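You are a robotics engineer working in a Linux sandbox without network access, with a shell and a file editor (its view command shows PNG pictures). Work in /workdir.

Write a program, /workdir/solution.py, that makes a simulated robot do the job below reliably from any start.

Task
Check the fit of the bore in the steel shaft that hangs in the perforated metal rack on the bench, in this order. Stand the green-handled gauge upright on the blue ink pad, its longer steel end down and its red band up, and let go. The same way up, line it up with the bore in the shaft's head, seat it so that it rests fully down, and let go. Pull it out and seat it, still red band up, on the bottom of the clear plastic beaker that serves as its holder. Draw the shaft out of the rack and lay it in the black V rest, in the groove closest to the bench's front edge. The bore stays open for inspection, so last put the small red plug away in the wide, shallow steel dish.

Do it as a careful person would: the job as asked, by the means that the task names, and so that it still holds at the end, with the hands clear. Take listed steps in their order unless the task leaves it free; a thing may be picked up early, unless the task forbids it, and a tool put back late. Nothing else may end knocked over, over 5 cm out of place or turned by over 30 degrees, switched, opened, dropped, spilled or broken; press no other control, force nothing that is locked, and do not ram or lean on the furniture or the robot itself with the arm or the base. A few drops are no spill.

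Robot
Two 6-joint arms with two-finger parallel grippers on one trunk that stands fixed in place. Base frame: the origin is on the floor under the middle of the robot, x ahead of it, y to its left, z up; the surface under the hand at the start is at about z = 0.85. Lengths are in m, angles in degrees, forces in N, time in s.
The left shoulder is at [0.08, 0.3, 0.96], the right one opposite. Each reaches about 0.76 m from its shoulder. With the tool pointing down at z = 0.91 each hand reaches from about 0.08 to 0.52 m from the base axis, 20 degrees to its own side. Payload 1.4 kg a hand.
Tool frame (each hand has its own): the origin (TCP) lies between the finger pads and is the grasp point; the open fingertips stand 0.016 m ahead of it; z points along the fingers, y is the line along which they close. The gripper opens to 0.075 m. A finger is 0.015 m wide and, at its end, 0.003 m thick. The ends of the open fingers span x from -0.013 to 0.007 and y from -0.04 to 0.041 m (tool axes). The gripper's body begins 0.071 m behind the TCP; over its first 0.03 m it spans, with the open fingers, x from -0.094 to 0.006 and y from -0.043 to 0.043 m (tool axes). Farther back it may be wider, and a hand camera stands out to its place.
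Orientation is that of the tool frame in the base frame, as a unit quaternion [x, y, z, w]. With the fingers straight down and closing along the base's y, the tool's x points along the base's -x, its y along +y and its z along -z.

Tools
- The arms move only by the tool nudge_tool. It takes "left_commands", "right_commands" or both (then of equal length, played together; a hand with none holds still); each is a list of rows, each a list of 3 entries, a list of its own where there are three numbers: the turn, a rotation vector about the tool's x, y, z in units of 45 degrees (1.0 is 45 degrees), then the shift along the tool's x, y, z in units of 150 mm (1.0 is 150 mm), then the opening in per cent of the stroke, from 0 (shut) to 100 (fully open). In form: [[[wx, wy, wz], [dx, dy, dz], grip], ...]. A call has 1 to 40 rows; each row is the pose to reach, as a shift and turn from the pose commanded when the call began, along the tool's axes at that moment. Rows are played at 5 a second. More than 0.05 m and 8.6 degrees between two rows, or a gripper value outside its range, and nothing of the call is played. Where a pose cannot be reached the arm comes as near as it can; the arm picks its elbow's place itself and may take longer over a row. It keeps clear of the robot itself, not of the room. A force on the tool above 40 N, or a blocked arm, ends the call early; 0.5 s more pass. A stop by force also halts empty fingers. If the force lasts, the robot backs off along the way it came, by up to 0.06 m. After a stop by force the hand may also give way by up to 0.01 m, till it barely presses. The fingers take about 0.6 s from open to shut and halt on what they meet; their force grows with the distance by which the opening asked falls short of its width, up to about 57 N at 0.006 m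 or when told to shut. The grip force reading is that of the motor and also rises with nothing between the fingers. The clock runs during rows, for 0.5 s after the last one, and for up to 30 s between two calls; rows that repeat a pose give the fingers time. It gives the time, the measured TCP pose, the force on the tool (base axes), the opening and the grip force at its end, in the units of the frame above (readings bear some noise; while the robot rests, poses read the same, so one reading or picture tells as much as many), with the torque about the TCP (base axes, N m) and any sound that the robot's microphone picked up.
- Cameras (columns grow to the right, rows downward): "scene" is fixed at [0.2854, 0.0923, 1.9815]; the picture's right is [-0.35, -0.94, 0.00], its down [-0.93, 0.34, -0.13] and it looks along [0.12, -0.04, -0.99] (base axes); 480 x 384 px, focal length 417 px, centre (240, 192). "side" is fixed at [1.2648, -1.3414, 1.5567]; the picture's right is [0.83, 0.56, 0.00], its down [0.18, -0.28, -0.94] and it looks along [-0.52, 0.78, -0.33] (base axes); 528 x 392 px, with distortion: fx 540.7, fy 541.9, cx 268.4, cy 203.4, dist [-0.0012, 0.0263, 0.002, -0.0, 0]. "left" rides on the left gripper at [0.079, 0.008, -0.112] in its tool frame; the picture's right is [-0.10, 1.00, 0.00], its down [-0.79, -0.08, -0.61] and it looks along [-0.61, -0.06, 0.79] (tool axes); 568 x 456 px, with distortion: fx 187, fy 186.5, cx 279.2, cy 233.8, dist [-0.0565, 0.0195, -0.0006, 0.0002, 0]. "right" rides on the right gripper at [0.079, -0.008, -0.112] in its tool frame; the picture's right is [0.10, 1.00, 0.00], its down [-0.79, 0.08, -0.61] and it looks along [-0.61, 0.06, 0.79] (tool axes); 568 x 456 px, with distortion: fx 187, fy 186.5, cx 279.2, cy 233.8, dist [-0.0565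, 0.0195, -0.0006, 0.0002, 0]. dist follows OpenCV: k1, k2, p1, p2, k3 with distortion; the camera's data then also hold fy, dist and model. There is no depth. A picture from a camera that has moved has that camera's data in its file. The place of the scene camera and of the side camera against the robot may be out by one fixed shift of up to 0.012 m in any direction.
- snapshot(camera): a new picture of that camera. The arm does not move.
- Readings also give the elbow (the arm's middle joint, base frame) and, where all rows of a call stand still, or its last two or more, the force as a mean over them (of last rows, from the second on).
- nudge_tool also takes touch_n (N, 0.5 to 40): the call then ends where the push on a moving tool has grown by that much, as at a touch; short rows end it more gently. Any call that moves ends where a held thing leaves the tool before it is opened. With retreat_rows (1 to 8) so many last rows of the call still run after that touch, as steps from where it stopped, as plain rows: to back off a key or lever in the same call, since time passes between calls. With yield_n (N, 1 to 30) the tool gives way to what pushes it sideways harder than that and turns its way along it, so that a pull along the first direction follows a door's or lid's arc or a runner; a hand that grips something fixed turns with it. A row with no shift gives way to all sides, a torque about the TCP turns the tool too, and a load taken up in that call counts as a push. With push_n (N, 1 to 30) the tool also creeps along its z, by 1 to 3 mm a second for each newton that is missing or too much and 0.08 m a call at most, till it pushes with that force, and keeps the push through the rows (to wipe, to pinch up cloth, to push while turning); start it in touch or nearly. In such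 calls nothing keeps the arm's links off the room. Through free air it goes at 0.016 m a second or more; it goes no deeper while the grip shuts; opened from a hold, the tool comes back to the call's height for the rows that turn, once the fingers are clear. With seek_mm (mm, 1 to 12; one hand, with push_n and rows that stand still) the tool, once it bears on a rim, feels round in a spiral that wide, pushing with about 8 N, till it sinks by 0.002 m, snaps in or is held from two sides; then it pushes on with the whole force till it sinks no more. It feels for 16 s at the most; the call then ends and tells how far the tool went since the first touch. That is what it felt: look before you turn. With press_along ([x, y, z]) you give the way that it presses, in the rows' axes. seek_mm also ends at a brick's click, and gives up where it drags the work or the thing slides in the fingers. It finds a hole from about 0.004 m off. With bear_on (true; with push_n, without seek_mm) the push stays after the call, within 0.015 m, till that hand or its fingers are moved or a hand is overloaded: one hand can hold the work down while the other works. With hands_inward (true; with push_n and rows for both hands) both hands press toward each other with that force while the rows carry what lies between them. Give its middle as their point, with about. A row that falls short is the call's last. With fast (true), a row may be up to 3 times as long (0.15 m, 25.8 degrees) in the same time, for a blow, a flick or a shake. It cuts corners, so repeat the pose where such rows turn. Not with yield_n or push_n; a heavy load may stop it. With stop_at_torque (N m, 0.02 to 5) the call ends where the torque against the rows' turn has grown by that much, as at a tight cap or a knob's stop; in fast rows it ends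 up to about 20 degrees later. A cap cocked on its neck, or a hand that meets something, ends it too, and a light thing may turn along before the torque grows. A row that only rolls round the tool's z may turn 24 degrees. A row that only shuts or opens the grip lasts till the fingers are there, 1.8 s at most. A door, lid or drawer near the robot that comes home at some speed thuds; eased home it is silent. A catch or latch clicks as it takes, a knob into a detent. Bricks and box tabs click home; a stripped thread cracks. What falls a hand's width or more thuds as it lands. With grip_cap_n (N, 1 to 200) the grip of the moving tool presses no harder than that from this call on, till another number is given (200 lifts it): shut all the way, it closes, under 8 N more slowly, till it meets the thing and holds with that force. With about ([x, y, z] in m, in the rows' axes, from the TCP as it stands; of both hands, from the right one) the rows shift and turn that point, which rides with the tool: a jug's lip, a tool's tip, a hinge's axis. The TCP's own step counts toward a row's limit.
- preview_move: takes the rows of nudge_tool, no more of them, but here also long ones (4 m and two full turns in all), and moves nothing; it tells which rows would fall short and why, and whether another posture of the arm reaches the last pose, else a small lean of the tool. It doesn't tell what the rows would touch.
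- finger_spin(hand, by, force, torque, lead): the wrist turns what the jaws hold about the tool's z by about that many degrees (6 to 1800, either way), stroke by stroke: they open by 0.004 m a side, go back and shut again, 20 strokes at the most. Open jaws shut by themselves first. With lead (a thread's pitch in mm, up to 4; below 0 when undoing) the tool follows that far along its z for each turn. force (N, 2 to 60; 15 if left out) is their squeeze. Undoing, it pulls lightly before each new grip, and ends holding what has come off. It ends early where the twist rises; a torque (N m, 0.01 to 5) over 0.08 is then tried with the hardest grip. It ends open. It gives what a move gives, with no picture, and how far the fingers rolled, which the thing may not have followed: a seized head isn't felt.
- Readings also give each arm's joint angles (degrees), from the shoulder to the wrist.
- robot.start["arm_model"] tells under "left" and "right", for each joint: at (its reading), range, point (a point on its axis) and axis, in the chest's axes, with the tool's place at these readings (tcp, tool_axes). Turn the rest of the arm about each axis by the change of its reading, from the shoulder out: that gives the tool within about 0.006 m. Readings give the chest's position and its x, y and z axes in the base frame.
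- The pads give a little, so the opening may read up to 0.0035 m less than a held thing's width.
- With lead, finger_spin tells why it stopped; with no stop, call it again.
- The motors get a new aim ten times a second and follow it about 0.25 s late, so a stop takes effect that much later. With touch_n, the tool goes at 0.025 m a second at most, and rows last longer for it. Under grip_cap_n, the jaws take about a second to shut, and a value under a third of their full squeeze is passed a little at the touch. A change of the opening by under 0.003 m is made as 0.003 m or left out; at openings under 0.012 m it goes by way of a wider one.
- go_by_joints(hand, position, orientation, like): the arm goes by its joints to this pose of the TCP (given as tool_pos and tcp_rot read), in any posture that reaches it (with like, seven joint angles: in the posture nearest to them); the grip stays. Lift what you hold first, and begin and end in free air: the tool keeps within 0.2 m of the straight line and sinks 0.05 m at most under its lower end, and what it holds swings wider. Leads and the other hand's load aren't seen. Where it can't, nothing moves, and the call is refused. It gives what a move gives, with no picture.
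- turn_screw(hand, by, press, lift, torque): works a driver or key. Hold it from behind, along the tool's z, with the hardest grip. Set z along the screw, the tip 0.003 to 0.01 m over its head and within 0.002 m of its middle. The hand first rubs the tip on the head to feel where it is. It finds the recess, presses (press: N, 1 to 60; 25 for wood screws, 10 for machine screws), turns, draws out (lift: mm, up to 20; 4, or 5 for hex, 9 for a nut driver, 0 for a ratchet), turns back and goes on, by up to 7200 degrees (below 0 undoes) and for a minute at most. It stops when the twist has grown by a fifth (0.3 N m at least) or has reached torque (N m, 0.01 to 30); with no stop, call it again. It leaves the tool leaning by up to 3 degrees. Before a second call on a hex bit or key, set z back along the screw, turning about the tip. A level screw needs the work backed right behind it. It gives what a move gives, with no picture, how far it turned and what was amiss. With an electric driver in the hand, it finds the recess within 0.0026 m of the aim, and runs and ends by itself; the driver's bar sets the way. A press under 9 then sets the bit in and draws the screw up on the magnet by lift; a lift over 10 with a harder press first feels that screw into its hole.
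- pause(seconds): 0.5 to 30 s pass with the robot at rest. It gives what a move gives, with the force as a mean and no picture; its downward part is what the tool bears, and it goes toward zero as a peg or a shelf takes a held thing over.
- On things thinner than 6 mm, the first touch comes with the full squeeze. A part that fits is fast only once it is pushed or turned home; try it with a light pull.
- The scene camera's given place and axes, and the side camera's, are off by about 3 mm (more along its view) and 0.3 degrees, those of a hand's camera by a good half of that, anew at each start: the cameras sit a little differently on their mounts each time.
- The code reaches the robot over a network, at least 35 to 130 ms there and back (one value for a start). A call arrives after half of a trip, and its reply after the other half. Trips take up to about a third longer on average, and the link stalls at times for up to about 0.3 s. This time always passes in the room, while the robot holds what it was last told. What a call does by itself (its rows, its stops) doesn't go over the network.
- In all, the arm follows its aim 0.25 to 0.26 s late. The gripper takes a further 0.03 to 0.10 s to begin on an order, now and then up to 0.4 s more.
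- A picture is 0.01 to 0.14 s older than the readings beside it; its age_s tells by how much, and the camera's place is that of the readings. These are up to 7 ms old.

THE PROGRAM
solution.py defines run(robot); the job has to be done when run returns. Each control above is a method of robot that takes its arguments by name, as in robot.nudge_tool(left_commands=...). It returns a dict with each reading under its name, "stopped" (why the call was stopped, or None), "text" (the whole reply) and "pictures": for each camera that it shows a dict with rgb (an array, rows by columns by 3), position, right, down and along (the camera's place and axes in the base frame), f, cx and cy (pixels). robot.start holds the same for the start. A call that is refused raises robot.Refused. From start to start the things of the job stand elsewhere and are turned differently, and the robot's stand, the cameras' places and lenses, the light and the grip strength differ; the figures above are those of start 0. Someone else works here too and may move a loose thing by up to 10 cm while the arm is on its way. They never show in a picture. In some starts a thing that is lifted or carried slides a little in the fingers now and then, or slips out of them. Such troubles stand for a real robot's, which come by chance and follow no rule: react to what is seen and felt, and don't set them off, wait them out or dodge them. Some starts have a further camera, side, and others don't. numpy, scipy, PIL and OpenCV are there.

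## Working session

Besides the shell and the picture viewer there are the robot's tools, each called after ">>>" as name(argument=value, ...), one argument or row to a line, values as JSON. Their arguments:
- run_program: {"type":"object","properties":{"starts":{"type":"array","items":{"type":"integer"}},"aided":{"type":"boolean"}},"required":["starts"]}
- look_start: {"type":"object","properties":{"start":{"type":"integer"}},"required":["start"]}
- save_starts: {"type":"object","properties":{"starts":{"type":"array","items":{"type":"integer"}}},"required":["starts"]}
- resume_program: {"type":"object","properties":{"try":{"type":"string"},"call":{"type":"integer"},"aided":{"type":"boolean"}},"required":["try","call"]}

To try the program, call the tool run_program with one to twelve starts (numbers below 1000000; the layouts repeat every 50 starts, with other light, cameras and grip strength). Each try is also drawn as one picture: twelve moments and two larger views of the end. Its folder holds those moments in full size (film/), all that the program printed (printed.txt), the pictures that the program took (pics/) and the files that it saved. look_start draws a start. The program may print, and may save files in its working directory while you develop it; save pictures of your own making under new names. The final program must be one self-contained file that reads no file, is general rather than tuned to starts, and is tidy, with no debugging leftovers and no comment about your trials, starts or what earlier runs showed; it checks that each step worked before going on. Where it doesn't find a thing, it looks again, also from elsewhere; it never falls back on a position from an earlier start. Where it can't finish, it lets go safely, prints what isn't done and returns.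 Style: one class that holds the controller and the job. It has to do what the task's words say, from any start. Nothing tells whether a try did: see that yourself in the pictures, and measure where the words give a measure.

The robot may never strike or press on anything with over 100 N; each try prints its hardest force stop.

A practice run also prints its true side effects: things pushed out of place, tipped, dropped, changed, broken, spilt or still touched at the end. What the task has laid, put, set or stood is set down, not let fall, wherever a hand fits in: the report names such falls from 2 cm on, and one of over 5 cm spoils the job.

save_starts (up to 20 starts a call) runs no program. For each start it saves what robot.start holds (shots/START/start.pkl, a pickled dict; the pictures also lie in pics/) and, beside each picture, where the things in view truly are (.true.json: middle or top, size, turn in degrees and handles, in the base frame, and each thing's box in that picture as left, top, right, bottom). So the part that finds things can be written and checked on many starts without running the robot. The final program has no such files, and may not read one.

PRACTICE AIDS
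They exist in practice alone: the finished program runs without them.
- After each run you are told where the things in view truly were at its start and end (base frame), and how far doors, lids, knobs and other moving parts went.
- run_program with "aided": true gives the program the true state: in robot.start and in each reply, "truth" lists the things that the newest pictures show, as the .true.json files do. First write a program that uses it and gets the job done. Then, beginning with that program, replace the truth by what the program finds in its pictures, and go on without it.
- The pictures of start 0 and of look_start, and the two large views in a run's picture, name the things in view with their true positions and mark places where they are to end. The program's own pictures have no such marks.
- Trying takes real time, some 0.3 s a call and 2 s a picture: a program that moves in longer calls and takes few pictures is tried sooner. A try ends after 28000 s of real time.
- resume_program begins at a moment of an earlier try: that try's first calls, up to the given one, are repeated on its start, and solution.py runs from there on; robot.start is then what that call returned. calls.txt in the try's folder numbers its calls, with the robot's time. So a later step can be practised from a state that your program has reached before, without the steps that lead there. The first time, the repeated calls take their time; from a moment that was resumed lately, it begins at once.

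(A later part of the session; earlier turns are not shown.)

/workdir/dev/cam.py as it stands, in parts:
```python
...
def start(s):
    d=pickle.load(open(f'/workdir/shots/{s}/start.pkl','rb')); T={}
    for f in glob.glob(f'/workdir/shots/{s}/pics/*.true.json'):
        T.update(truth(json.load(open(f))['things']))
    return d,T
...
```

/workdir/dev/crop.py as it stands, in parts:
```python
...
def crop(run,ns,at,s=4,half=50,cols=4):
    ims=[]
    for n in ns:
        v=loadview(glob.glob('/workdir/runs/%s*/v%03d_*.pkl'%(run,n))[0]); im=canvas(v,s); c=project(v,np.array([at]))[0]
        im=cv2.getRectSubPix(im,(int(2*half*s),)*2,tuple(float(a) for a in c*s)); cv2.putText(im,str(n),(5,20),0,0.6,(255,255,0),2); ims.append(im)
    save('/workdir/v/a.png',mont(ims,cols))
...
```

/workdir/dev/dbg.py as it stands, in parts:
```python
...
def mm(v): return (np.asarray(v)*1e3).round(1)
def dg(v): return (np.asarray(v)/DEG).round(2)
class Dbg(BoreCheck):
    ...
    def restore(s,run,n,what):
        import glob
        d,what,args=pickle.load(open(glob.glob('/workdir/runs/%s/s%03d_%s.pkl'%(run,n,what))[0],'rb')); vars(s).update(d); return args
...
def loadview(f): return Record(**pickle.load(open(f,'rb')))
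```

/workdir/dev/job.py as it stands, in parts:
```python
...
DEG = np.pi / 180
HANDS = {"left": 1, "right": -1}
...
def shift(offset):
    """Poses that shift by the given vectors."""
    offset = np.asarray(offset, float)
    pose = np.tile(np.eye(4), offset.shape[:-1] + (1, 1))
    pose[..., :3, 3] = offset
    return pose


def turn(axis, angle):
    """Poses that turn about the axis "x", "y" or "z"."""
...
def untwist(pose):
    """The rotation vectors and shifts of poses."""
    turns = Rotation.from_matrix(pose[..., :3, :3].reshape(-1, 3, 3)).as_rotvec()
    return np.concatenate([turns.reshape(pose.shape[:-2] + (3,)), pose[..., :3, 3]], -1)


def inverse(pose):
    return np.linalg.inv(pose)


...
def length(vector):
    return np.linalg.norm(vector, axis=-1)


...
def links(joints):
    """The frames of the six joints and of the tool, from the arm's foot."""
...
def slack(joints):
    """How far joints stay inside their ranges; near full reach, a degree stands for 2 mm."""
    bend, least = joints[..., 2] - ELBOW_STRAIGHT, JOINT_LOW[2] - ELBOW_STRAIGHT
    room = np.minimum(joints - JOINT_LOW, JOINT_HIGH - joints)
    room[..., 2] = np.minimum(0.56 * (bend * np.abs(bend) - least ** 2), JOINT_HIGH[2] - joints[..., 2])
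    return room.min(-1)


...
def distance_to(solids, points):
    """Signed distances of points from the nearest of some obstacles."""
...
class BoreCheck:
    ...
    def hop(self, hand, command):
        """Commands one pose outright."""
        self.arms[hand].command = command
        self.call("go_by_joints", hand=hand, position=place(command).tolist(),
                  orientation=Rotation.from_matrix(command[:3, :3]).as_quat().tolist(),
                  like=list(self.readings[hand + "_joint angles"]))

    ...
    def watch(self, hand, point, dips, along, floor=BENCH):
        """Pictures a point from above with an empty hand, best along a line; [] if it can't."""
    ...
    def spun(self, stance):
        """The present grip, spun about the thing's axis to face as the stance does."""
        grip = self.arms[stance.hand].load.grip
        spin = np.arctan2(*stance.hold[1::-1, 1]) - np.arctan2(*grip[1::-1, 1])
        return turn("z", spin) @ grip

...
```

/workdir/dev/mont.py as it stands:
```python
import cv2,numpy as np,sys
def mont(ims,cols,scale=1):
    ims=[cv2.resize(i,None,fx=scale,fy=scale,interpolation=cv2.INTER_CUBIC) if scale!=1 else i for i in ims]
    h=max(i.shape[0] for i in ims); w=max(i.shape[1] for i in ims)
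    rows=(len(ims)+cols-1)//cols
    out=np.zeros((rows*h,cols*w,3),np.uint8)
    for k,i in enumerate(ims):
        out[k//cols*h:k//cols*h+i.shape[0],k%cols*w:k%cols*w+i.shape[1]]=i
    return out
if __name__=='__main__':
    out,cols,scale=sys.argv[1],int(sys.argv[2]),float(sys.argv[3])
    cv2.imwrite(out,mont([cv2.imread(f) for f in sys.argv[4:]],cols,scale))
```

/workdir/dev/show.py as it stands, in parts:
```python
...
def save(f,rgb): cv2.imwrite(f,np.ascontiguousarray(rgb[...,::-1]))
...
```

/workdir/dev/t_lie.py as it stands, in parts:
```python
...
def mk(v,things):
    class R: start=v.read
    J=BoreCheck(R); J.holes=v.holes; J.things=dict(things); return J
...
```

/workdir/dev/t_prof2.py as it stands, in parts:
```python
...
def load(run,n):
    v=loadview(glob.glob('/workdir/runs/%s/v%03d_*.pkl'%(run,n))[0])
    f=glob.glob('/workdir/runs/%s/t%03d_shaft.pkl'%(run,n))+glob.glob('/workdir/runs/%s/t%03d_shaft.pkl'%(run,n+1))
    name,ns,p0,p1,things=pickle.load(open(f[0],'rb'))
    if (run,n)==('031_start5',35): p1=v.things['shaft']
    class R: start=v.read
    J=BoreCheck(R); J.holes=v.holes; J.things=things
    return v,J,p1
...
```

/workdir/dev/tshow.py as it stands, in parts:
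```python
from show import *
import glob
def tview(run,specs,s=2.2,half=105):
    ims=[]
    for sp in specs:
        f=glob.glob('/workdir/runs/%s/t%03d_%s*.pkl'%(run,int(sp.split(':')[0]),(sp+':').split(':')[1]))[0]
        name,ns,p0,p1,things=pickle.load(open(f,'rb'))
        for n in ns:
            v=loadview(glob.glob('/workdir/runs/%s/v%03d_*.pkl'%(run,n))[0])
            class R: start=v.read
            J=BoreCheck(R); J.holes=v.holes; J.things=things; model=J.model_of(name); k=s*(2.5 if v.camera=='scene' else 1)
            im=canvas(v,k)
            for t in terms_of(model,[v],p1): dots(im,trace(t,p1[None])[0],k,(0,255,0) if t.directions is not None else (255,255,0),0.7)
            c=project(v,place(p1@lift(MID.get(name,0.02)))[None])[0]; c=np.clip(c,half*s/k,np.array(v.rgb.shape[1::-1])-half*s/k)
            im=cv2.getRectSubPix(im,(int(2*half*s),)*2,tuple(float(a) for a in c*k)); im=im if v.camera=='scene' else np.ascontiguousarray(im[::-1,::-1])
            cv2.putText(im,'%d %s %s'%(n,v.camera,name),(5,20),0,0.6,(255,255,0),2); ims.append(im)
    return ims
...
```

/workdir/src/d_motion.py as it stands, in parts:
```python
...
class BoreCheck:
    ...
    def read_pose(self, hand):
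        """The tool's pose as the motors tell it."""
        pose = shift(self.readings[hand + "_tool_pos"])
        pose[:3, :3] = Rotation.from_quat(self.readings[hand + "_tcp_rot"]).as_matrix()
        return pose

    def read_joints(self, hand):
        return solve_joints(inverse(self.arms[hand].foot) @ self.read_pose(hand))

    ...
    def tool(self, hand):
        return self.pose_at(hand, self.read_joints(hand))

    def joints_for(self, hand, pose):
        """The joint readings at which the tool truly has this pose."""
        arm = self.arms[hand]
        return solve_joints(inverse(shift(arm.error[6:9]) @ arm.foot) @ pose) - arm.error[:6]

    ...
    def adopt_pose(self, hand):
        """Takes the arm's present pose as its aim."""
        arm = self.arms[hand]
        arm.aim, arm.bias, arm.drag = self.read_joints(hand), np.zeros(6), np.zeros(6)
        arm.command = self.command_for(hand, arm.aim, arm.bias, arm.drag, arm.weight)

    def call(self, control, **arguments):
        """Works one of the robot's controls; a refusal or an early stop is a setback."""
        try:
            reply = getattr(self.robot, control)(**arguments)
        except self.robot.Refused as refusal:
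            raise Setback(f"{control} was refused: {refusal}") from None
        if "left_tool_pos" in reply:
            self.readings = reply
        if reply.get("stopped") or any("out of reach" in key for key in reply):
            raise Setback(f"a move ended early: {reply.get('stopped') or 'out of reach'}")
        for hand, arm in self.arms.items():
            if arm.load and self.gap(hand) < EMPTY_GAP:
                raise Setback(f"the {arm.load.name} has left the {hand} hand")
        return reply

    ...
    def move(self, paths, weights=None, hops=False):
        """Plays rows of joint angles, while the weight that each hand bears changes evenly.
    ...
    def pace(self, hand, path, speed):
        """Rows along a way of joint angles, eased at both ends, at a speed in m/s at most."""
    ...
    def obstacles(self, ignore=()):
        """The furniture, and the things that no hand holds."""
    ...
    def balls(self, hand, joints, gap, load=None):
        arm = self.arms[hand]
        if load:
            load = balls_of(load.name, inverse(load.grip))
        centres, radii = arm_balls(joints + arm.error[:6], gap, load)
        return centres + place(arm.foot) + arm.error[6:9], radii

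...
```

```bash
cd /workdir/dev; export OMP_NUM_THREADS=1; python - <<'E'
from t_lie import *
for run in sorted(glob.glob('/workdir/runs/03[123]_*')):
    f=[]
    for x in sorted(glob.glob(run+'/v*_[lr]*.pkl')):
        v=loadview(x)
        for h,l in v.loads.items():
            if l: f.append('%s%s%.0f/%.0f'%(h[0],l.name[0],v.read[h+'_finger_gap']*1e3,v.read[h+'_finger_force']))
    print(run[14:],' '.join(dict.fromkeys(f))[:170])
E
```

```text
031_start0 rg20/57 lg26/57 lg26/56 ls43/57 rs32/57 lp32/57
031_start12 rg20/57 rg27/57
031_start3 rg20/54 rg18/54 lg27/53 lg27/54 ls42/54 rs32/54 lp32/54
031_start5 rg20/58 rg26/58 rg25/58 ls43/57 rs32/56 rs32/55 rs32/54 rs32/53
032_start12 rg20/57 rg27/57 rg27/58
032_start20 lg18/53 rg27/53 lg26/53 lg26/52 ls43/53 rs33/53 lp32/53
032_start38 rg20/59 rg26/57 lg20/59 lg20/60 lg18/59 rg25/59 ls43/59 rs32/60 rs32/59 lp32/59
032_start47 
032_start5 rg18/57 rg26/58 ls43/58 rs32/53 lp32/58
032_start7 rg20/55 rg18/54 rg18/55 lg26/55 lg26/54 ls43/55 rs32/54 lp32/55
033_start1 rg18/59 rg26/59 rg25/59 lg25/59 lg25/60
033_start15 rg18/53 rg18/54 rg26/52 lg19/52 lg19/53
033_start2 rg20/60 rg26/60 lg20/60 lg27/60 ls43/60 rs32/60 lp32/60
033_start4 lg18/50 rg26/50 lg27/50 lg25/49 ls43/50 rs32/50 lp32/50
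033_start47 rg20/53 rg26/52 lg20/53 lg18/53 rg25/53 ls43/53 rs32/52 rp32/53 lp32/53
033_start6 rg20/57 rg26/57 lg20/57 lg18/57 rg25/56 ls43/57 rs32/57 lp32/57
033_start8 rg20/52 rg26/52 rg25/52 ls43/52 rs33/52 lp32/52
033_start9 rg20/52 lg26/52 ls43/52 rs33/52 lp33/52
```

```bash
cd /workdir; n=$(grep -n "^PLAN gauge beaker" runs/033_start1/log.txt | tail -1 | cut -d: -f1); tail -n +$n runs/033_start1/log.txt | grep -v "look [0-9]\|sight" | sed 's/  */ /g; s/\[ /[/g; s/ \]/]/g; s/ dq \[[^]]*\]//' | cut -c1-150 | head -48
```

```text
PLAN gauge beaker c1.1 l:beaker g128 l 0 p -0 q5 53 q6 0 0.8s
 > line_up gauge
 #341 t706.1 l n20 at [388. -143.8 1096.2] miss [0.8 0.1 -2.3] gap 25.2 w2.6 T[386 -132 1031]/0
 track beaker [56, 57] False q 0.00 moved [0. 0. 0.] [0. 0.] err [0.9 0.5 0.] tilt 0.0 true 0
 > look_closer beaker
 #344 t709.9 r n14 at [365. -232. 1026.4] miss [-1.2 -0.9 -1.9] gap 75.0 w0.0 
 #345 t710.7 r n1 at [364.9 -231.9 1026.4] miss [-1.3 -0.8 -1.9] gap 75.0 w0.0 
 #347 t714.2 r n14 at [281.3 -559.9 1151.3] miss [1.2 0.2 1.4] gap 75.0 w0.0 
 track beaker [58] True q 0.42 moved [-3.3 2. -0.] [0. 0.] err [-2.3 2.5 0.] tilt 0.0 true 0
 track gauge [56, 57] True q 0.48 moved [1.5 4.4 -0.1] [0. -0.] err [2.8 -3.8 5.] tilt 0.3 true 0
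 no better 0.49
 track gauge [56, 57] True q 0.63 moved [-2.3 66.5 6.6] [7.84 20.71] err [1.3 37. 6.4] tilt 22.4 true 0
 #348 t720.2 l n23 at [383. -160.9 1090.9] miss [0.1 0.5 -4.4] gap 25.2 w2.6 T[381 -173 1027]/21
 #349 t721.2 l n2 at [383.7 -162. 1096.6] miss [0.9 -0.7 1.3] gap 25.2 w2.6 T[382 -175 1033]/22
 track beaker [59, 60] False q 0.05 moved [0. 0. 0.] [0. 0.] err [-2.3 2.5 0.] tilt 0.0 true 0
 > look_closer beaker
 #352 t725.2 r n15 at [359.9 -229.7 1025.3] miss [-2.2 -0.9 -3.3] gap 75.0 w0.0 
 #353 t726.0 r n1 at [359.7 -229.2 1025.3] miss [-2.4 -0.4 -3.3] gap 75.0 w0.0 
 #355 t729.7 r n15 at [280.4 -561.3 1152.3] miss [0.4 -1.3 2.4] gap 75.0 w0.0 
 track beaker [61] True q 0.47 moved [0.8 0.3 0.] [-0. -0.] err [-1.6 2.8 0.] tilt 0.0 true 0
 track gauge [59, 60] True q 0.58 moved [-0.4 -2.3 -1.9] [-0. 0.] err [3.3 33. -11.4] tilt 0.3 true 22
 no better 0.60
 track gauge [59, 60] True q 0.67 moved [-0.7 17.4 13.] [4.17 11.55] err [3.2 35.9 0.1] tilt 12.0 true 22
Setback: the left arm can't reach.
 > recover
 #356 t731.1 l n0 at [384.6 -161.2 1097.] miss [1.1 1.2 0.6] gap 25.2 w2.6 T[381 -175 1033]/22
 #357 t732.0 r n0 at [280.7 -561.1 1152.3] miss [0.4 0.3 -0.2] gap 75.0 w0.0 
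 #358 t733.2 l n3 at [384. -161.7 1096.6] miss [0.5 0.7 0.2] gap 25.2 w2.6 T[381 -175 1033]/22
PLAN gauge bench cinf None 6.3s
PLAN gauge bench cinf None 7.8s
Setback: no grip serves to move the gauge.
 > recover
 #359 t748.0 l n0 at [384.5 -161.3 1096.4] miss [0.5 0.4 -0.2] gap 25.2 w2.6 T[381 -175 1033]/22
 #360 t748.8 r n0 at [280.8 -561. 1152.3] miss [0.1 0.1 -0.] gap 75.0 w0.0 
 #361 t750.0 l n3 at [384.5 -161.3 1096.4] miss [0.5 0.4 -0.2] gap 25.2 w2.6 T[381 -175 1033]/22
PLAN gauge bench cinf None 7.2s
PLAN gauge bench cinf None 8.7s
Setback: no grip serves to move the gauge.
 > recover
 #362 t766.7 l n0 at [385.4 -160.8 1096.1] miss [0.9 0.5 -0.3] gap 25.2 w2.6 T[381 -175 1032]/22
 #363 t767.5 r n0 at [280.8 -561. 1152.2] miss [0. 0. 0.] gap 75.0 w0.0 
 #364 t768.7 l n3 at [384.7 -161.4 1096.4] miss [0.2 0. -0.] gap 25.2 w2.6 T[381 -175 1032]/22
PLAN gauge bench cinf None 6.8s
PLAN gauge bench cinf None 8.4s
Setback: no grip serves to move the gauge.
Not done: seat the gauge in the beaker.
Not done: lay the shaft in the V rest's front groove.
Not done: put the plug in the dish.
```

```bash
cd /workdir/dev; export OMP_NUM_THREADS=1; grep -a -B8 "isn't seen in the" ../runs/033_start15/log.txt | grep -v "^   #[0-9]* t" | sed 's/  */ /g' | cut -c1-140; sed -i 's/half=105/half=int(os.environ.get("HALF",105))/; s/s=2.2,/s=float(os.environ.get("S",2.2)),/; s/^import glob/import glob,os/' tshow.py; ls ../runs/033_start15/t*gauge* | xargs -n1 basename | tr '\n' ' '; HALF=190 S=1.2 python tshow.py 4 033_start1/57:gauge,60:gauge
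```

```text
 > line_up gauge
 #69 look 19 right
 #70 look 20 scene
 track pad [19, 20] True q 0.65 moved [-0.1 -0.6 -0. ] [ 0. -0.] err [ 1.4 -1.6 0. ] tilt 0.0 true None
 track gauge [19, 20] False q 0.28 moved [0. 0. 0.] [-0. -0.] err [-4.4 -2.4 -2.8] tilt 0.6 true 1
 track gauge [19, 20] False q 0.29 moved [0. 0. 0.] [-0. -0.] err [-4.4 -2.4 -2.8] tilt 0.6 true 1
 track gauge [19, 20] False q 0.29 moved [0. 0. 0.] [-0. -0.] err [-4.4 -2.4 -2.8] tilt 0.6 true 1
Setback: the gauge isn't seen in the right hand.
--
 #93 look 26 right
 #94 look 27 scene
 track pad [26, 27] True q 0.65 moved [ 0. -0.5 0. ] [0. 0.] err [ 1.4 -1.5 0. ] tilt 0.0 true None
 track gauge [26, 27] False q 0.27 moved [0. 0. 0.] [-0. -0.] err [-4.1 -2.1 -2.8] tilt 0.6 true 1
 track gauge [26, 27] False q 0.29 moved [0. 0. 0.] [-0. -0.] err [-4.1 -2.1 -2.8] tilt 0.6 true 1
 track gauge [26, 27] False q 0.29 moved [0. 0. 0.] [-0. -0.] err [-4.1 -2.1 -2.8] tilt 0.6 true 1
Setback: the gauge isn't seen in the right hand.
t009_gauge.pkl t018_gauge.pkl t020_gauge.pkl t027_gauge.pkl t036_gauge.pkl t038_gauge.pkl t040_gauge.pkl t041_gauge.pkl t050_gauge.pkl t051_gauge.pkl t060_gauge.pkl t061_gauge.pkl t062_gauge.pkl t065_gauge.pkl 
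```

View /workdir/v/a.png

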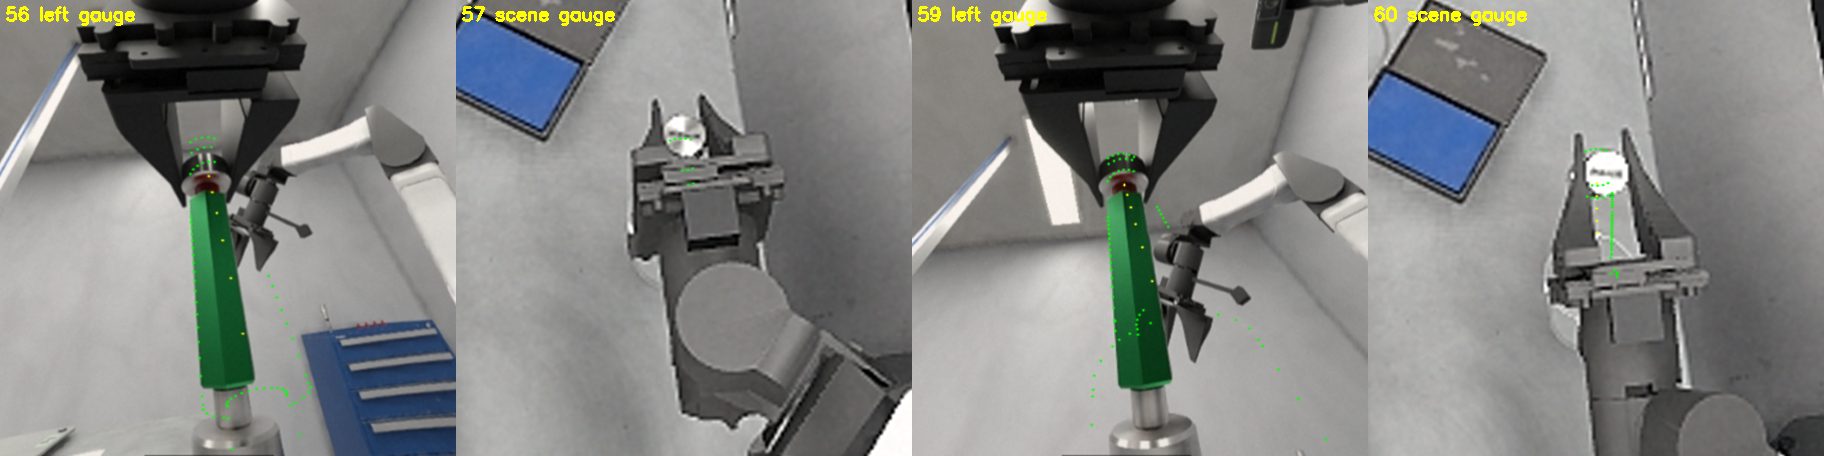

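```bash
cd /workdir/dev; export OMP_NUM_THREADS=1; HALF=140 S=1.6 python tshow.py 3 033_start15/20:gauge,41:gauge,51:gauge,60:gauge; grep -a "track gauge" ../runs/033_start15/log.txt | sed 's/  */ /g; s/\[ /[/g' | cut -c1-140 | tail -14
```

```text
 track gauge [26, 27] False q 0.27 moved [0. 0. 0.] [-0. -0.] err [-4.1 -2.1 -2.8] tilt 0.6 true 1
 track gauge [26, 27] False q 0.29 moved [0. 0. 0.] [-0. -0.] err [-4.1 -2.1 -2.8] tilt 0.6 true 1
 track gauge [26, 27] False q 0.29 moved [0. 0. 0.] [-0. -0.] err [-4.1 -2.1 -2.8] tilt 0.6 true 1
 track gauge [35, 36] False q 0.27 moved [0. 0. 0.] [0. -0.] err [-7.9 -4.9 1.7] tilt 0.4 true 2
 track gauge [35, 36] True q 0.30 moved [9.1 5.8 -2.6] [0.23 3.21] err [-2. -1.4 -1. ] tilt 2.8 true 2
 track gauge [37, 38] True q 0.30 moved [-0.5 -0. -0.1] [-0. -0.] err [-1.6 -1. -1.6] tilt 0.3 true 1
 track gauge [39, 40] True q 0.37 moved [-2.7 -0.4 -3. ] [-0. -0.] err [-2.4 -1.1 -2.5] tilt 0.0 true 0
 track gauge [41] True q 0.51 moved [3.3 2.6 -3.2] [-0. -0.] err [0.9 1.5 -2.7] tilt 0.0 true 0
 track gauge [50] True q 0.40 moved [1.2 8. 0. ] [0. 0.] err [-1.2 3.9 0.5] tilt 0.0 true 0
 track gauge [51] True q 0.43 moved [1.2 -1.7 -0.9] [0. -0.] err [0.1 2.2 -0.4] tilt 0.0 true 0
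 track gauge [60] True q 0.38 moved [-3.2 3.4 0. ] [-0. 0.] err [-0.3 3.2 0.5] tilt 0.0 true 0
 track gauge [61] True q 0.55 moved [5.3 -2.4 -3.5] [0. -0.] err [5. 0.8 -3. ] tilt 0.0 true 0
 track gauge [62] True q 0.54 moved [-4.6 -8.3 -3.7] [0.57 -0.8 ] err [2.5 -3. -0.5] tilt 1.3 true 1
 track gauge [63, 64, 65] True q 0.45 moved [-3.6 3.7 -1.6] [0. -0.] err [-2.1 2.9 -1.1] tilt 0.3 true 1
```

View /workdir/v/a.png

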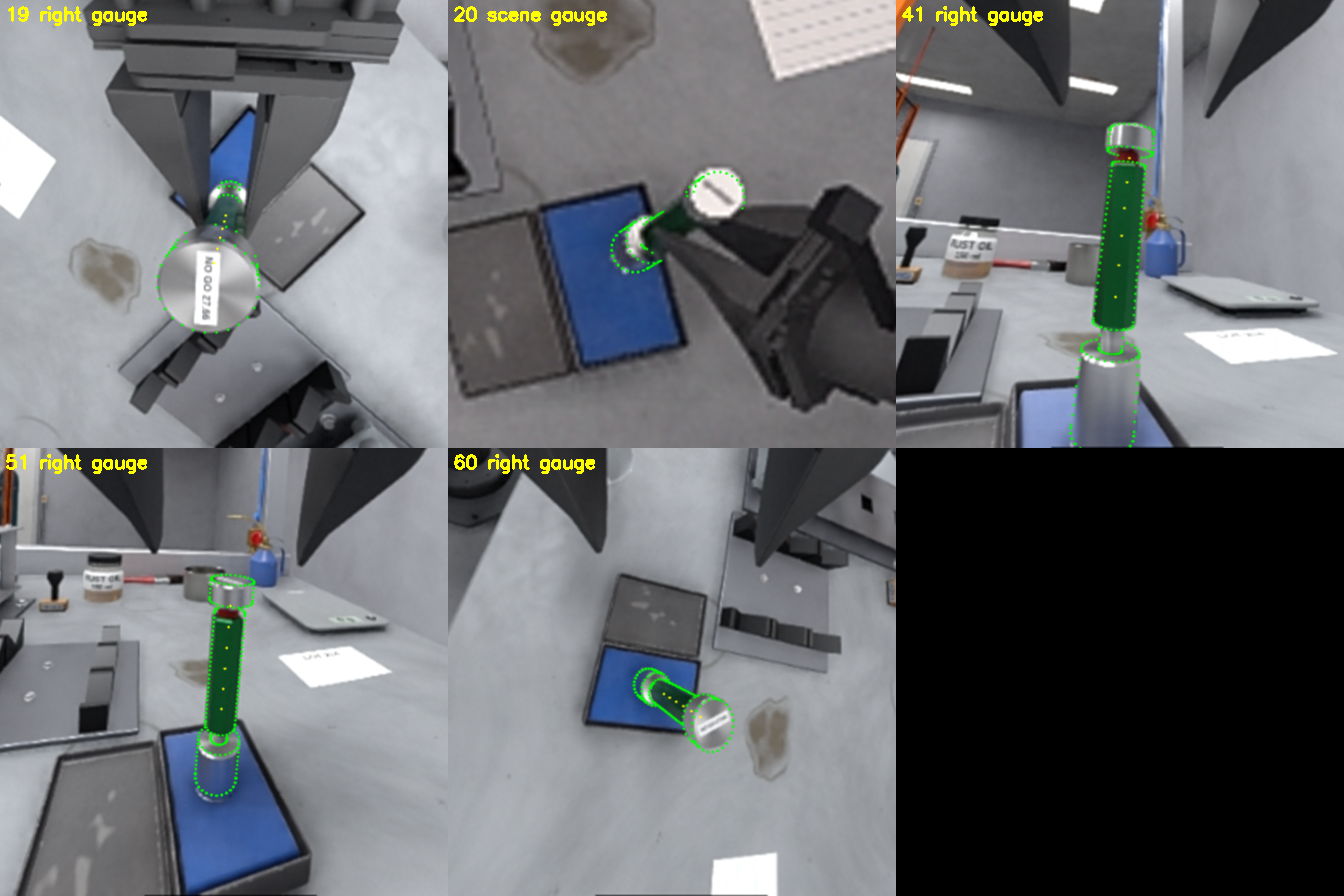

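```bash
cd /workdir; n=$(grep -n "^PLAN gauge bore" runs/033_start15/log.txt | tail -1 | cut -d: -f1); tail -n +$n runs/033_start15/log.txt | grep -v "look [0-9]\|sight\| r n" | sed 's/  */ /g; s/\[ /[/g; s/ \]/]/g; s/a move ended early: //; s/the commanded pose.*//' | cut -c1-170 | head -40; grep -a "locate shaft" runs/033_start15/log.txt | head -1
```

```text
PLAN gauge bore c1.3 l:bore g 51 l -10 p-10 q5 -14 q6 2 0.5s
 > line_up gauge
 #242 t655.9 l n18 at [706.3 -25. 1121.1] miss [-0.6 -0.4 -1.2] dq [0. -0.2 0.3 0.4 0.4 -0.1] gap 19.1 w2.6 T[700 -22 1137]/1
 track shaft [63] True q 0.45 moved [6.1 -3.6 2.1] [0.02 -0.] err [6.1 -3.5 2.1] tilt 0.0 true 0
 track shaft [64] True q 0.42 moved [2.2 -1.2 1.1] [0. -0.] err [2.2 -1.1 1.1] tilt 0.0 true 0
 track shaft [65] True q 0.40 moved [0.7 0.4 0.7] [-0.01 0.01] err [0.7 0.6 0.7] tilt 0.0 true 0
 track gauge [63, 64, 65] True q 0.45 moved [-3.6 3.7 -1.6] [0. -0.] err [-2.1 2.9 -1.1] tilt 0.3 true 1
 no better 0.46
 no better 0.46
 #251 t683.5 l n2 at [709.9 -28.6 1111.6] miss [-1. -0. 3.6] dq [-0. -0.3 -0. 0. 0.1 0.] gap 19.1 w2.6 T[703 -25 1128]/2
 > set_down gauge
 #252 !! nudge_tool stopped in row 8 (left hand): the arm was blocked; 
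Setback: stopped in row 8 (left hand): the arm was blocked; 
 > recover
 #253 t687.1 l n0 at [708.5 -28. 1090.9] miss [-0.3 0.1 2.1] dq [-0. -0.1 -0.1 0.1 0. 0.1] gap 19.1 w2.6 T[700 -24 1106]/7
 #255 !! nudge_tool stopped in row 3 (left hand): the arm was blocked; 
Setback: stopped in row 3 (left hand): the arm was blocked; 
 > recover
 #256 t690.6 l n0 at [708.5 -27.7 1090.5] miss [-0.5 -0. 1.8] dq [0. -0.2 0. 0.1 0.1 -0.1] gap 19.1 w2.6 T[700 -24 1106]/7
 #258 !! nudge_tool stopped in row 3 (left hand): the arm was blocked; 
Setback: stopped in row 3 (left hand): the arm was blocked; 
 > recover
 #259 t694.0 l n0 at [708.7 -27.5 1091.1] miss [-0.4 0.3 2.5] dq [0. -0.1 -0. -0.1 0.1 0.3] gap 19.1 w2.6 T[700 -24 1106]/7
 #261 !! nudge_tool stopped in row 3 (left hand): the arm was blocked; 
Setback: stopped in row 3 (left hand): the arm was blocked; 
Not done: seat the gauge in the shaft's bore.
Not done: seat the gauge in the beaker.
Not done: lay the shaft in the V rest's front groove.
Not done: put the plug in the dish.
END real 997
 locate shaft True [702. -24. 858.] err [-0.3  0.1  0. ] tilt 0.0 true 0 rack q [0.26 0.14] n 2 14s
```

```bash
cd /workdir/dev; export OMP_NUM_THREADS=1; python - <<'E'
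from dbg import *
import glob
rows=[]
for run in sorted(glob.glob('/workdir/runs/03[123]_*')):
    D=pickle.load(open(run+'/data.pkl','rb'))
    best=None
    for n,c,d in D:
        if c!='nudge_tool': continue
        for h,(qc,q,F,T,aim_,w,l,cen) in d.items():
            lag=untwist(inverse(links(q)[-1])@links(qc)[-1]); r=(length(lag[3:])*1e3,length(lag[:3])/DEG,n,h,w,dg(qc-q).round(1))
            if best is None or r[0]>best[0]: best=r
    print(run[14:],'%.1f mm %.1f deg #%d %s w%.1f'%best[:5],best[5])
D=pickle.load(open('/workdir/runs/033_start15/data.pkl','rb'))
for n,c,d in D:
    if n>=241:
        qc,q,F,T,aim_,w,l,cen=d['left']; lag=untwist(inverse(links(q)[-1])@links(qc)[-1])
        if n in(242,251,253,256): print(n,c,'%.1f mm %.1f deg'%(length(lag[3:])*1e3,length(lag[:3])/DEG),dg(qc-q).round(1),dg(q).round(),F,T)
E
grep -a -h "blocked" ../runs/*/log.txt | grep '!!' | cut -c1-90 | sort | uniq -c | head
```

```text
031_start0 82.2 mm 15.6 deg #189 left w9.0 [ -0.   -2.7  -2.6 -10.3   1.2  -0.1]
031_start12 57.6 mm 7.9 deg #93 right w2.6 [-0.1 -2.2 -1.5 -4.2 -0.1  0.1]
031_start3 103.5 mm 18.6 deg #173 left w9.0 [ -0.1  -3.2  -3.9 -11.4   0.5   0.1]
031_start5 121.8 mm 20.1 deg #307 right w9.0 [ -0.   -4.8  -2.6 -12.7   0.2  -0.6]
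032_start12 55.2 mm 7.8 deg #89 right w2.6 [-0.  -2.5 -0.7 -4.7 -0.1  0.4]
032_start20 88.9 mm 16.7 deg #364 right w5.0 [  0.1  -2.5  -2.4 -11.8   0.5  -0.1]
032_start38 97.4 mm 18.4 deg #220 left w9.0 [ -0.2  -3.3  -3.3 -11.8   0.2   0. ]
032_start47 7.5 mm 1.1 deg #25 right w0.0 [ 0.1 -1.1  0.8 -0.7  0.4 -0.2]
032_start5 90.9 mm 16.8 deg #186 left w9.0 [ -0.1  -3.8  -2.5 -10.3   0.9   0.3]
032_start7 89.7 mm 17.1 deg #189 left w9.0 [ -0.1  -3.7  -2.6 -10.8   0.4  -0. ]
033_start1 51.4 mm 7.0 deg #108 right w2.6 [ 0.1 -2.4 -0.8 -3.8  0.1 -0.2]
033_start15 40.6 mm 6.3 deg #230 right w2.6 [ 0.1 -1.8 -1.4 -3.2  0.   0.2]
033_start2 99.2 mm 18.9 deg #204 left w9.0 [ -0.1  -3.2  -3.5 -11.9   1.1   0.3]
033_start4 76.4 mm 15.0 deg #258 right w5.0 [  0.1  -2.7  -2.  -10.2   0.6  -0.1]
033_start47 76.7 mm 15.2 deg #279 left w9.0 [-0.  -2.8 -3.4 -9.1 -2.1 -0.3]
033_start6 91.6 mm 16.6 deg #203 left w9.0 [ -0.1  -3.8  -2.8 -10.    0.3  -0.1]
033_start8 89.5 mm 16.5 deg #186 left w9.0 [  0.2  -3.6  -2.6 -10.1   1.7   0.2]
033_start9 95.8 mm 18.0 deg #170 left w9.0 [ -0.1  -3.8  -2.3 -11.9   0.    0. ]
242 nudge_tool 31.2 mm 5.2 deg [-0.2 -0.3 -1.7 -3.3 -0.5  0.2] [-31.  44.  63. -34. -14.   2.] [-7.5, 4.9, -4.6] [-0.07, -0.1, -0.04]
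251 nudge_tool 28.4 mm 5.3 deg [-0.2 -0.2 -1.  -4.1 -0.1  0.1] [-31.  46.  63. -36. -14.   2.] [-4.0, 2.8, -1.8] [0.06, 0.08, 0.0]
253 go_by_joints 34.2 mm 5.4 deg [ 0.  -1.1 -0.8 -3.5  0.2 -0.1] [-31.  47.  70. -50. -14.   3.] [0.6, 0.3, -1.6] [-0.05, -0.01, -0.05]
256 go_by_joints 34.5 mm 5.4 deg [-0.  -1.  -0.9 -3.5  0.2  0. ] [-31.  47.  70. -50. -14.   3.] [-3.4, 2.0, -2.7] [0.02, 0.0, -0.04]
      1    #252 !! nudge_tool a move ended early: stopped in row 8 (left hand): the arm was blocke
      1    #255 !! nudge_tool a move ended early: stopped in row 3 (left hand): the arm was blocke
      1    #258 !! nudge_tool a move ended early: stopped in row 3 (left hand): the arm was blocke
      1    #261 !! nudge_tool a move ended early: stopped in row 3 (left hand): the arm was blocke
```

```bash
cd /workdir/runs/033_start15; ls film; python -c "
from PIL import Image
im=Image.open('film.png'); print(im.size); w,h=im.size; im.crop((0,h-h*2//5,w,h)).save('/workdir/v/a.png')"
```

```text
00_0s.png
01_28s.png
02_52s.png
03_106s.png
04_156s.png
05_188s.png
06_259s.png
07_291s.png
08_389s.png
09_518s.png
10_593s.png
11_697s.png
(1280, 1000)
```

View /workdir/v/a.png

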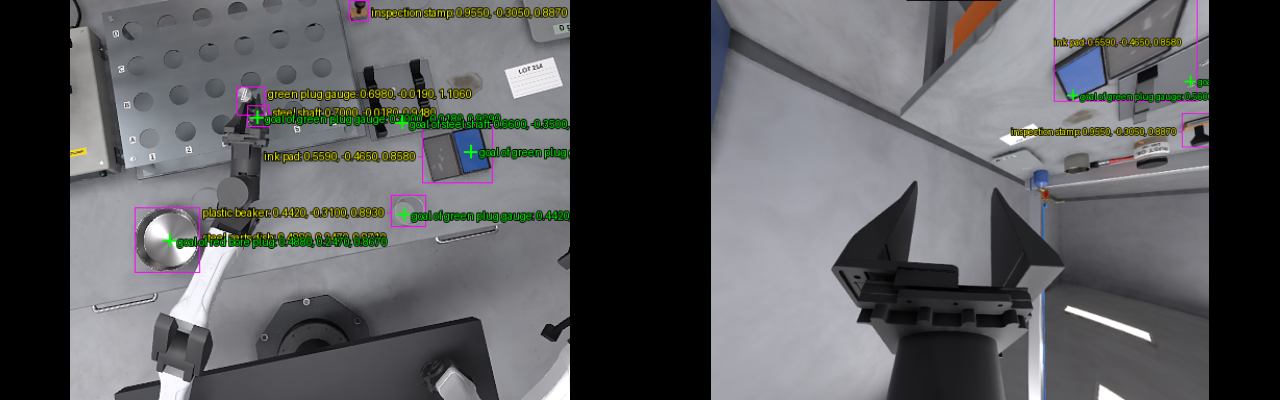

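```bash
cd /workdir/dev; export OMP_NUM_THREADS=1; python - <<'E'
from t_lie import *
v=loadview(glob.glob('/workdir/runs/033_start15/v065*')[0]); J=mk(v,{})
class R: start=v.read
J=Dbg(R,False); a=J.restore('033_start15',252,'recover')
D={n:d for n,c,d in pickle.load(open('/workdir/runs/033_start15/data.pkl','rb'))}
for n in 251,253:
    q=D[n]['left'][1]; c,r=J.balls('left',q,0.019); d=distance_to(J.obstacles(),c)-r; k=np.argsort(d)[:4]
    print(n,k,mm(d[k]),mm(c[k]).round(),mm(r[k]))
print(mm(J.holes[0]))
st=J.restore('033_start15',251,'set_down')[1]; 
for p in st.site.path:
    q=J.joints_for('left',p@J.spun(st)); c,r=J.balls('left',q,0.019); d=distance_to(J.obstacles(),c)-r; k=np.argsort(d)[:2]; print(k,mm(d[k]),mm(c[k]).round())
E
```

```text
251 [17  0 20 27] [18.7 54.3 54.7 61.1] [[ 608.   -1. 1005.]
 [ 183.  234. 1040.]
 [ 598.    1. 1036.]
 [ 680.   -4. 1107.]] [22. 45. 11.  9.]
253 [17 20 27 39] [ 8.4 33.8 37.5 38.9] [[ 615.   -5.  976.]
 [ 603.   -2. 1006.]
 [ 679.   -4. 1083.]
 [ 670.  -34. 1084.]] [22. 11.  9.  9.]
[ 702.5 -182.5  990. ]
[27 25] [4.  4.6] [[ 680.   -4. 1048.]
 [ 699.  -11. 1048.]]
[17 27] [15.5 28. ] [[ 608.   -1.  972.]
 [ 680.   -4. 1074.]]
[17 20] [16.4 49.7] [[ 608.   -1.  998.]
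 [ 599.    1. 1029.]]
```

```bash
cd /workdir; cat > solution.py <<'E'
import sys,os; sys.path.insert(0,'/workdir/dev')
from dbg import *
import traceback
def run(robot):
    J=Dbg(robot)
    try:
        J.restore('033_start15',252,'recover')
        for h in HANDS: J.adopt_pose(h)
        print(robot.start['text'][:900])
        c,r=J.balls('left',J.read_joints('left'),0.019)
        J.watch('right',c[17]+[0.01,0,0.01],(5,15,25),np.array([0,1.,0]))
        J.watch('right',c[17]+[0.01,0,0.01],(45,55),np.array([0,1.,0]))
    except Exception: print(traceback.format_exc())
E
```

```text
(no output)
```

>>> resume_program(
  try="033_start15",
  call=253,
  aided=true,
)

```text
start 15: the program ran to its end; ended at 708 s after 7 calls; force stops 0; side effects: plug gauge is still touched; picture: runs/034_start15/film.png
truly, at the start (base frame, m): green plug gauge middle [0.497, -0.07, 0.863], turned -90.0 degrees; ink pad top [0.56, -0.501, 0.864], turned 2.0 degrees; shaft bore at A4 top [0.7, -0.018, 0.999], turned -90.0 degrees; beaker top [0.442, -0.31, 0.854], turned 128.0 degrees; steel shaft middle [0.7, -0.018, 0.948], turned -16.0 degrees; black V rest front groove top [0.66, -0.35, 0.868], turned -90.0 degrees; red bore plug middle [0.622, 0.044, 0.867], turned 81.0 degrees; steel parts dish middle [0.488, 0.247, 0.871], turned 12.0 degrees; plastic beaker middle [0.442, -0.31, 0.893], turned 128.0 degrees; left bench drawer middle [0.533, 0.42, 0.74], slid to 0.0 (shut 0.0, open 0.34); ink pad middle [0.559, -0.465, 0.858], turned 2.0 degrees; right bench drawer middle [0.533, -0.479, 0.74], slid to 0.0 (shut 0.0, open 0.34); leak tester start button middle [0.66, 0.478, 0.886], slid to -0.0 (shut 0.0, open 0.004); leak tester power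 switch middle [0.657, 0.527, 0.879], turned to 0.0 degrees (shut 0.0, open 90.0)
truly, at the end (base frame, m): green plug gauge middle [0.698, -0.019, 1.106], turned 150.0 degrees; ink pad top [0.56, -0.501, 0.864], turned 2.0 degrees; shaft bore at A4 top [0.7, -0.018, 0.999], turned -90.0 degrees; beaker top [0.442, -0.31, 0.854], turned 128.0 degrees; steel shaft middle [0.7, -0.018, 0.948], turned -16.0 degrees; black V rest front groove top [0.66, -0.35, 0.868], turned -90.0 degrees; red bore plug middle [0.622, 0.044, 0.867], turned 81.0 degrees; steel parts dish middle [0.488, 0.247, 0.871], turned 12.0 degrees; plastic beaker middle [0.442, -0.31, 0.893], turned 128.0 degrees; clamp wedge bolt middle [0.87, 0.34, 1.138], slid to 0.0 (shut 0.0, open 0.072); ink pad middle [0.559, -0.465, 0.858], turned 2.0 degrees; wire brush middle [1.06, 0.05, 0.87], turned -87.0 degrees; inspection stamp middle [0.955, -0.305, 0.887], turned -90.0 degrees
truly, parts that move: left bench drawer slides from 0 (shut) to 340 (open) mm: 0 at the start, 0 to 0 on the way, 0 at the end; right bench drawer slides from 0 (shut) to 340 (open) mm: 0 at the start, 0 to 0 on the way, 0 at the end; leak tester start button slides from 0 (shut) to 4 (open) mm: -0 at the start, -0 to -0 on the way, -0 at the end; leak tester power switch turns from 0 (shut) to 90 (open) degrees: 0 at the start, 0 to 0 on the way, 0 at the end; clamp wedge bolt slides from 0 (shut) to 72 (open) mm: 0 at the start, 0 to 0 on the way, 0 at the end; red sealing clamp turns from 0 (shut) to 100 (open) degrees: 100 at the start, 100 to 100 on the way, 100 at the end; kitchen scale tare button slides from 0 (shut) to 2 (open) mm: -0 at the start, -0 to -0 on the way, -0 at the end
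```

```bash
cd /workdir; cut -c1-400 runs/034_start15/log.txt | head -24; cd dev; export OMP_NUM_THREADS=1; python show.py 034_start15 2 1.5 $(ls ../runs/034_start15/v*.pkl | sed 's/.*v0*\([0-9]*\)_.*/\1/')
```

```text
time: 687.1
left_tool_pos: [0.6776, -0.018, 1.1276]
left_tcp_rot: [0.06, 0.559, -0.131, 0.817]
left_ft_force: [0.6, -0.4, -2.7]
left_ft_torque: [-0.07, -0.04, -0.05]
left_finger_gap: 0.0191
left_finger_force: 52.9
left_joint angles: [30.9, 47.5, 0.0, 69.9, -49.8, 104.5, -2.9]
left_elbow: [0.2441, 0.1898, 1.138]
right_tool_pos: [0.2866, -0.5492, 1.1431]
right_tcp_rot: [0.398, 0.845, -0.155, 0.32]
right_ft_force: [0.5, 0.1, -0.2]
right_ft_torque: [0.01, 0.01, 0.02]
right_finger_gap: 0.0679
right_finger_force: 0.0
right_joint angles: [-46.6, -5.8, 0.0, 78.8, 65.4, 93.0, 2.7]
right_elbow: [0.055, -0.295, 1.2231]
chest position: [0.0001, -0.0002, 0.96]
chest axes: [[1.0, 0.0, -0.0001], [0.0, 1.0, 0.0], [0.0001, 0.0, 1.0]]
stops so far: 1
   #253 t695.1 r n36 at [ 545.9  -71.4 1005.2] miss [ 0.6 -0.9 -1.1] dq [-0.1  0.1  0.   0.   0.2  0.3] gap 67.9 w0.0 
   #254 t696.0 r n1 at [ 545.9  -71.4 1005.1] miss [ 0.6 -0.9 -1.2] dq [-0.1  0.1  0.  -0.   0.2  0.3] gap 67.9 w0.0 
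   #255 look 66 right
   #256 t705.4 r n40 at [ 605.8  -99.  1017.8] miss [-12.1   6.5   0.1] dq [  0.5  -2.7   5.3  -5.   -2.  -14.4] gap 67.9 w0.0 
```

View /workdir/v/a.png

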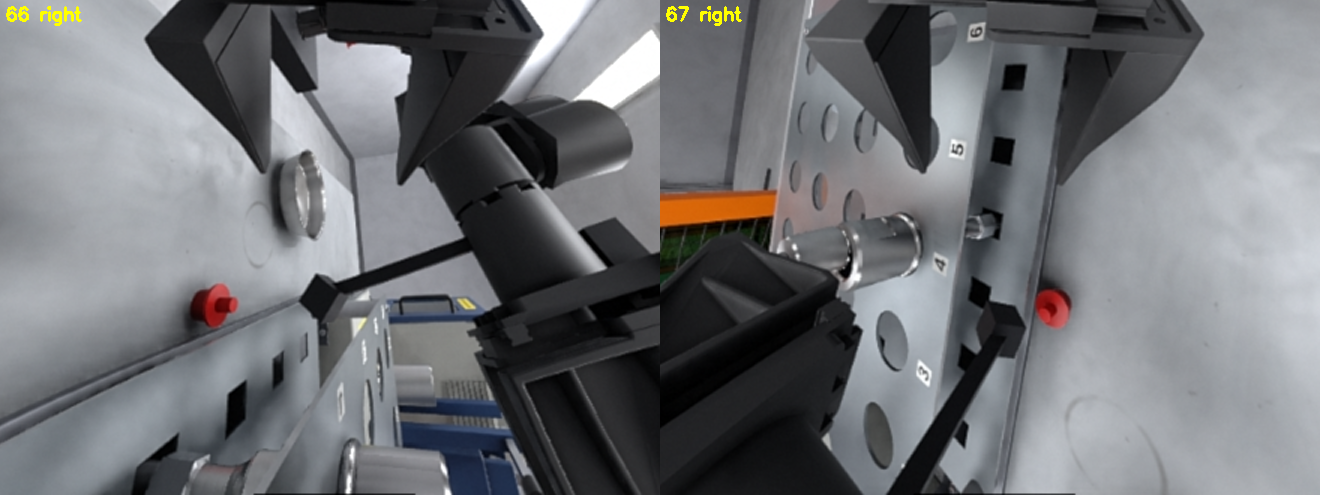

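```bash
cd /workdir; cat > solution.py <<'E'
import sys,os; sys.path.insert(0,'/workdir/dev')
from dbg import *
import traceback
def run(robot):
    J=Dbg(robot)
    try:
        J.restore('033_start15',252,'recover'); J.verbose=False
        for h in HANDS: J.adopt_pose(h); print(h,dg(J.arms[h].error[:6]),mm(J.arms[h].error[6:9]))
        a=J.arms['left']; p0=J.tool('left')
        for d,pitch in [([0,0,.03],0),([0,0,.04],5),([-.05,0.03,.08],5),([-.12,0.08,.1],10),([-.15,0.1,.1],30),([-.15,0.1,.1],45),([-.1,0.1,.1],15),([-.08,0.1,.12],-10),([-.12,0.1,.12],-20),([-.02,0.05,.06],-5)]:
            p=shift(d)@p0@turn('y',pitch*DEG); q=J.joints_for('left',p)
            if slack(q)<0: continue
            J.move({'left':J.pace('left',[q],0.3)},hops=True)
            lag=untwist(inverse(J.read_pose('left'))@a.command); tl=untwist(inverse(J.tool('left'))@a.command)
            s='lag %.0f mm %.1f deg; true %.0f mm %.1f deg'%(1e3*length(lag[3:]),length(lag[:3])/DEG,1e3*length(tl[3:]),length(tl[:3])/DEG)
            try: J.move({'left':[q]*6}); print(s,'ok')
            except Setback as e: print(s,'BLOCKED'); J.adopt_pose('left'); J.hop('left',a.command)
    except Exception: print(traceback.format_exc())
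E
```

```text
(no output)
```

>>> resume_program(
  try="033_start15",
  call=253,
)

```text
start 15: the program ran to its end; ended at 783 s after 93 calls; force stops 0; side effects: plug gauge is still touched; picture: runs/035_start15/film.png
truly, at the start (base frame, m): green plug gauge middle [0.497, -0.07, 0.863], turned -90.0 degrees; ink pad top [0.56, -0.501, 0.864], turned 2.0 degrees; shaft bore at A4 top [0.7, -0.018, 0.999], turned -90.0 degrees; beaker top [0.442, -0.31, 0.854], turned 128.0 degrees; steel shaft middle [0.7, -0.018, 0.948], turned -16.0 degrees; black V rest front groove top [0.66, -0.35, 0.868], turned -90.0 degrees; red bore plug middle [0.622, 0.044, 0.867], turned 81.0 degrees; steel parts dish middle [0.488, 0.247, 0.871], turned 12.0 degrees; plastic beaker middle [0.442, -0.31, 0.893], turned 128.0 degrees; left bench drawer middle [0.533, 0.42, 0.74], slid to 0.0 (shut 0.0, open 0.34); ink pad middle [0.559, -0.465, 0.858], turned 2.0 degrees; right bench drawer middle [0.533, -0.479, 0.74], slid to 0.0 (shut 0.0, open 0.34); leak tester start button middle [0.66, 0.478, 0.886], slid to -0.0 (shut 0.0, open 0.004); leak tester power switch middle [0.657, 0.527, 0.879], turned to 0.0 degrees (shut 0.0, open 90.0)
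truly, at the end (base frame, m): green plug gauge middle [0.677, 0.033, 1.159], turned 163.0 degrees; ink pad top [0.56, -0.501, 0.864], turned 2.0 degrees; shaft bore at A4 top [0.7, -0.018, 0.999], turned -90.0 degrees; beaker top [0.442, -0.31, 0.854], turned 128.0 degrees; steel shaft middle [0.7, -0.018, 0.948], turned -16.0 degrees; black V rest front groove top [0.66, -0.35, 0.868], turned -90.0 degrees; red bore plug middle [0.622, 0.044, 0.867], turned 81.0 degrees; steel parts dish middle [0.488, 0.247, 0.871], turned 12.0 degrees; clamp wedge bolt middle [0.87, 0.34, 1.138], slid to 0.0 (shut 0.0, open 0.072); plastic beaker middle [0.442, -0.31, 0.893], turned 128.0 degrees; ink pad middle [0.559, -0.465, 0.858], turned 2.0 degrees
truly, parts that move: left bench drawer slides from 0 (shut) to 340 (open) mm: 0 at the start, 0 to 0 on the way, 0 at the end; right bench drawer slides from 0 (shut) to 340 (open) mm: 0 at the start, 0 to 0 on the way, 0 at the end; leak tester start button slides from 0 (shut) to 4 (open) mm: -0 at the start, -0 to -0 on the way, -0 at the end; leak tester power switch turns from 0 (shut) to 90 (open) degrees: 0 at the start, 0 to 0 on the way, 0 at the end; clamp wedge bolt slides from 0 (shut) to 72 (open) mm: 0 at the start, 0 to 0 on the way, 0 at the end
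```

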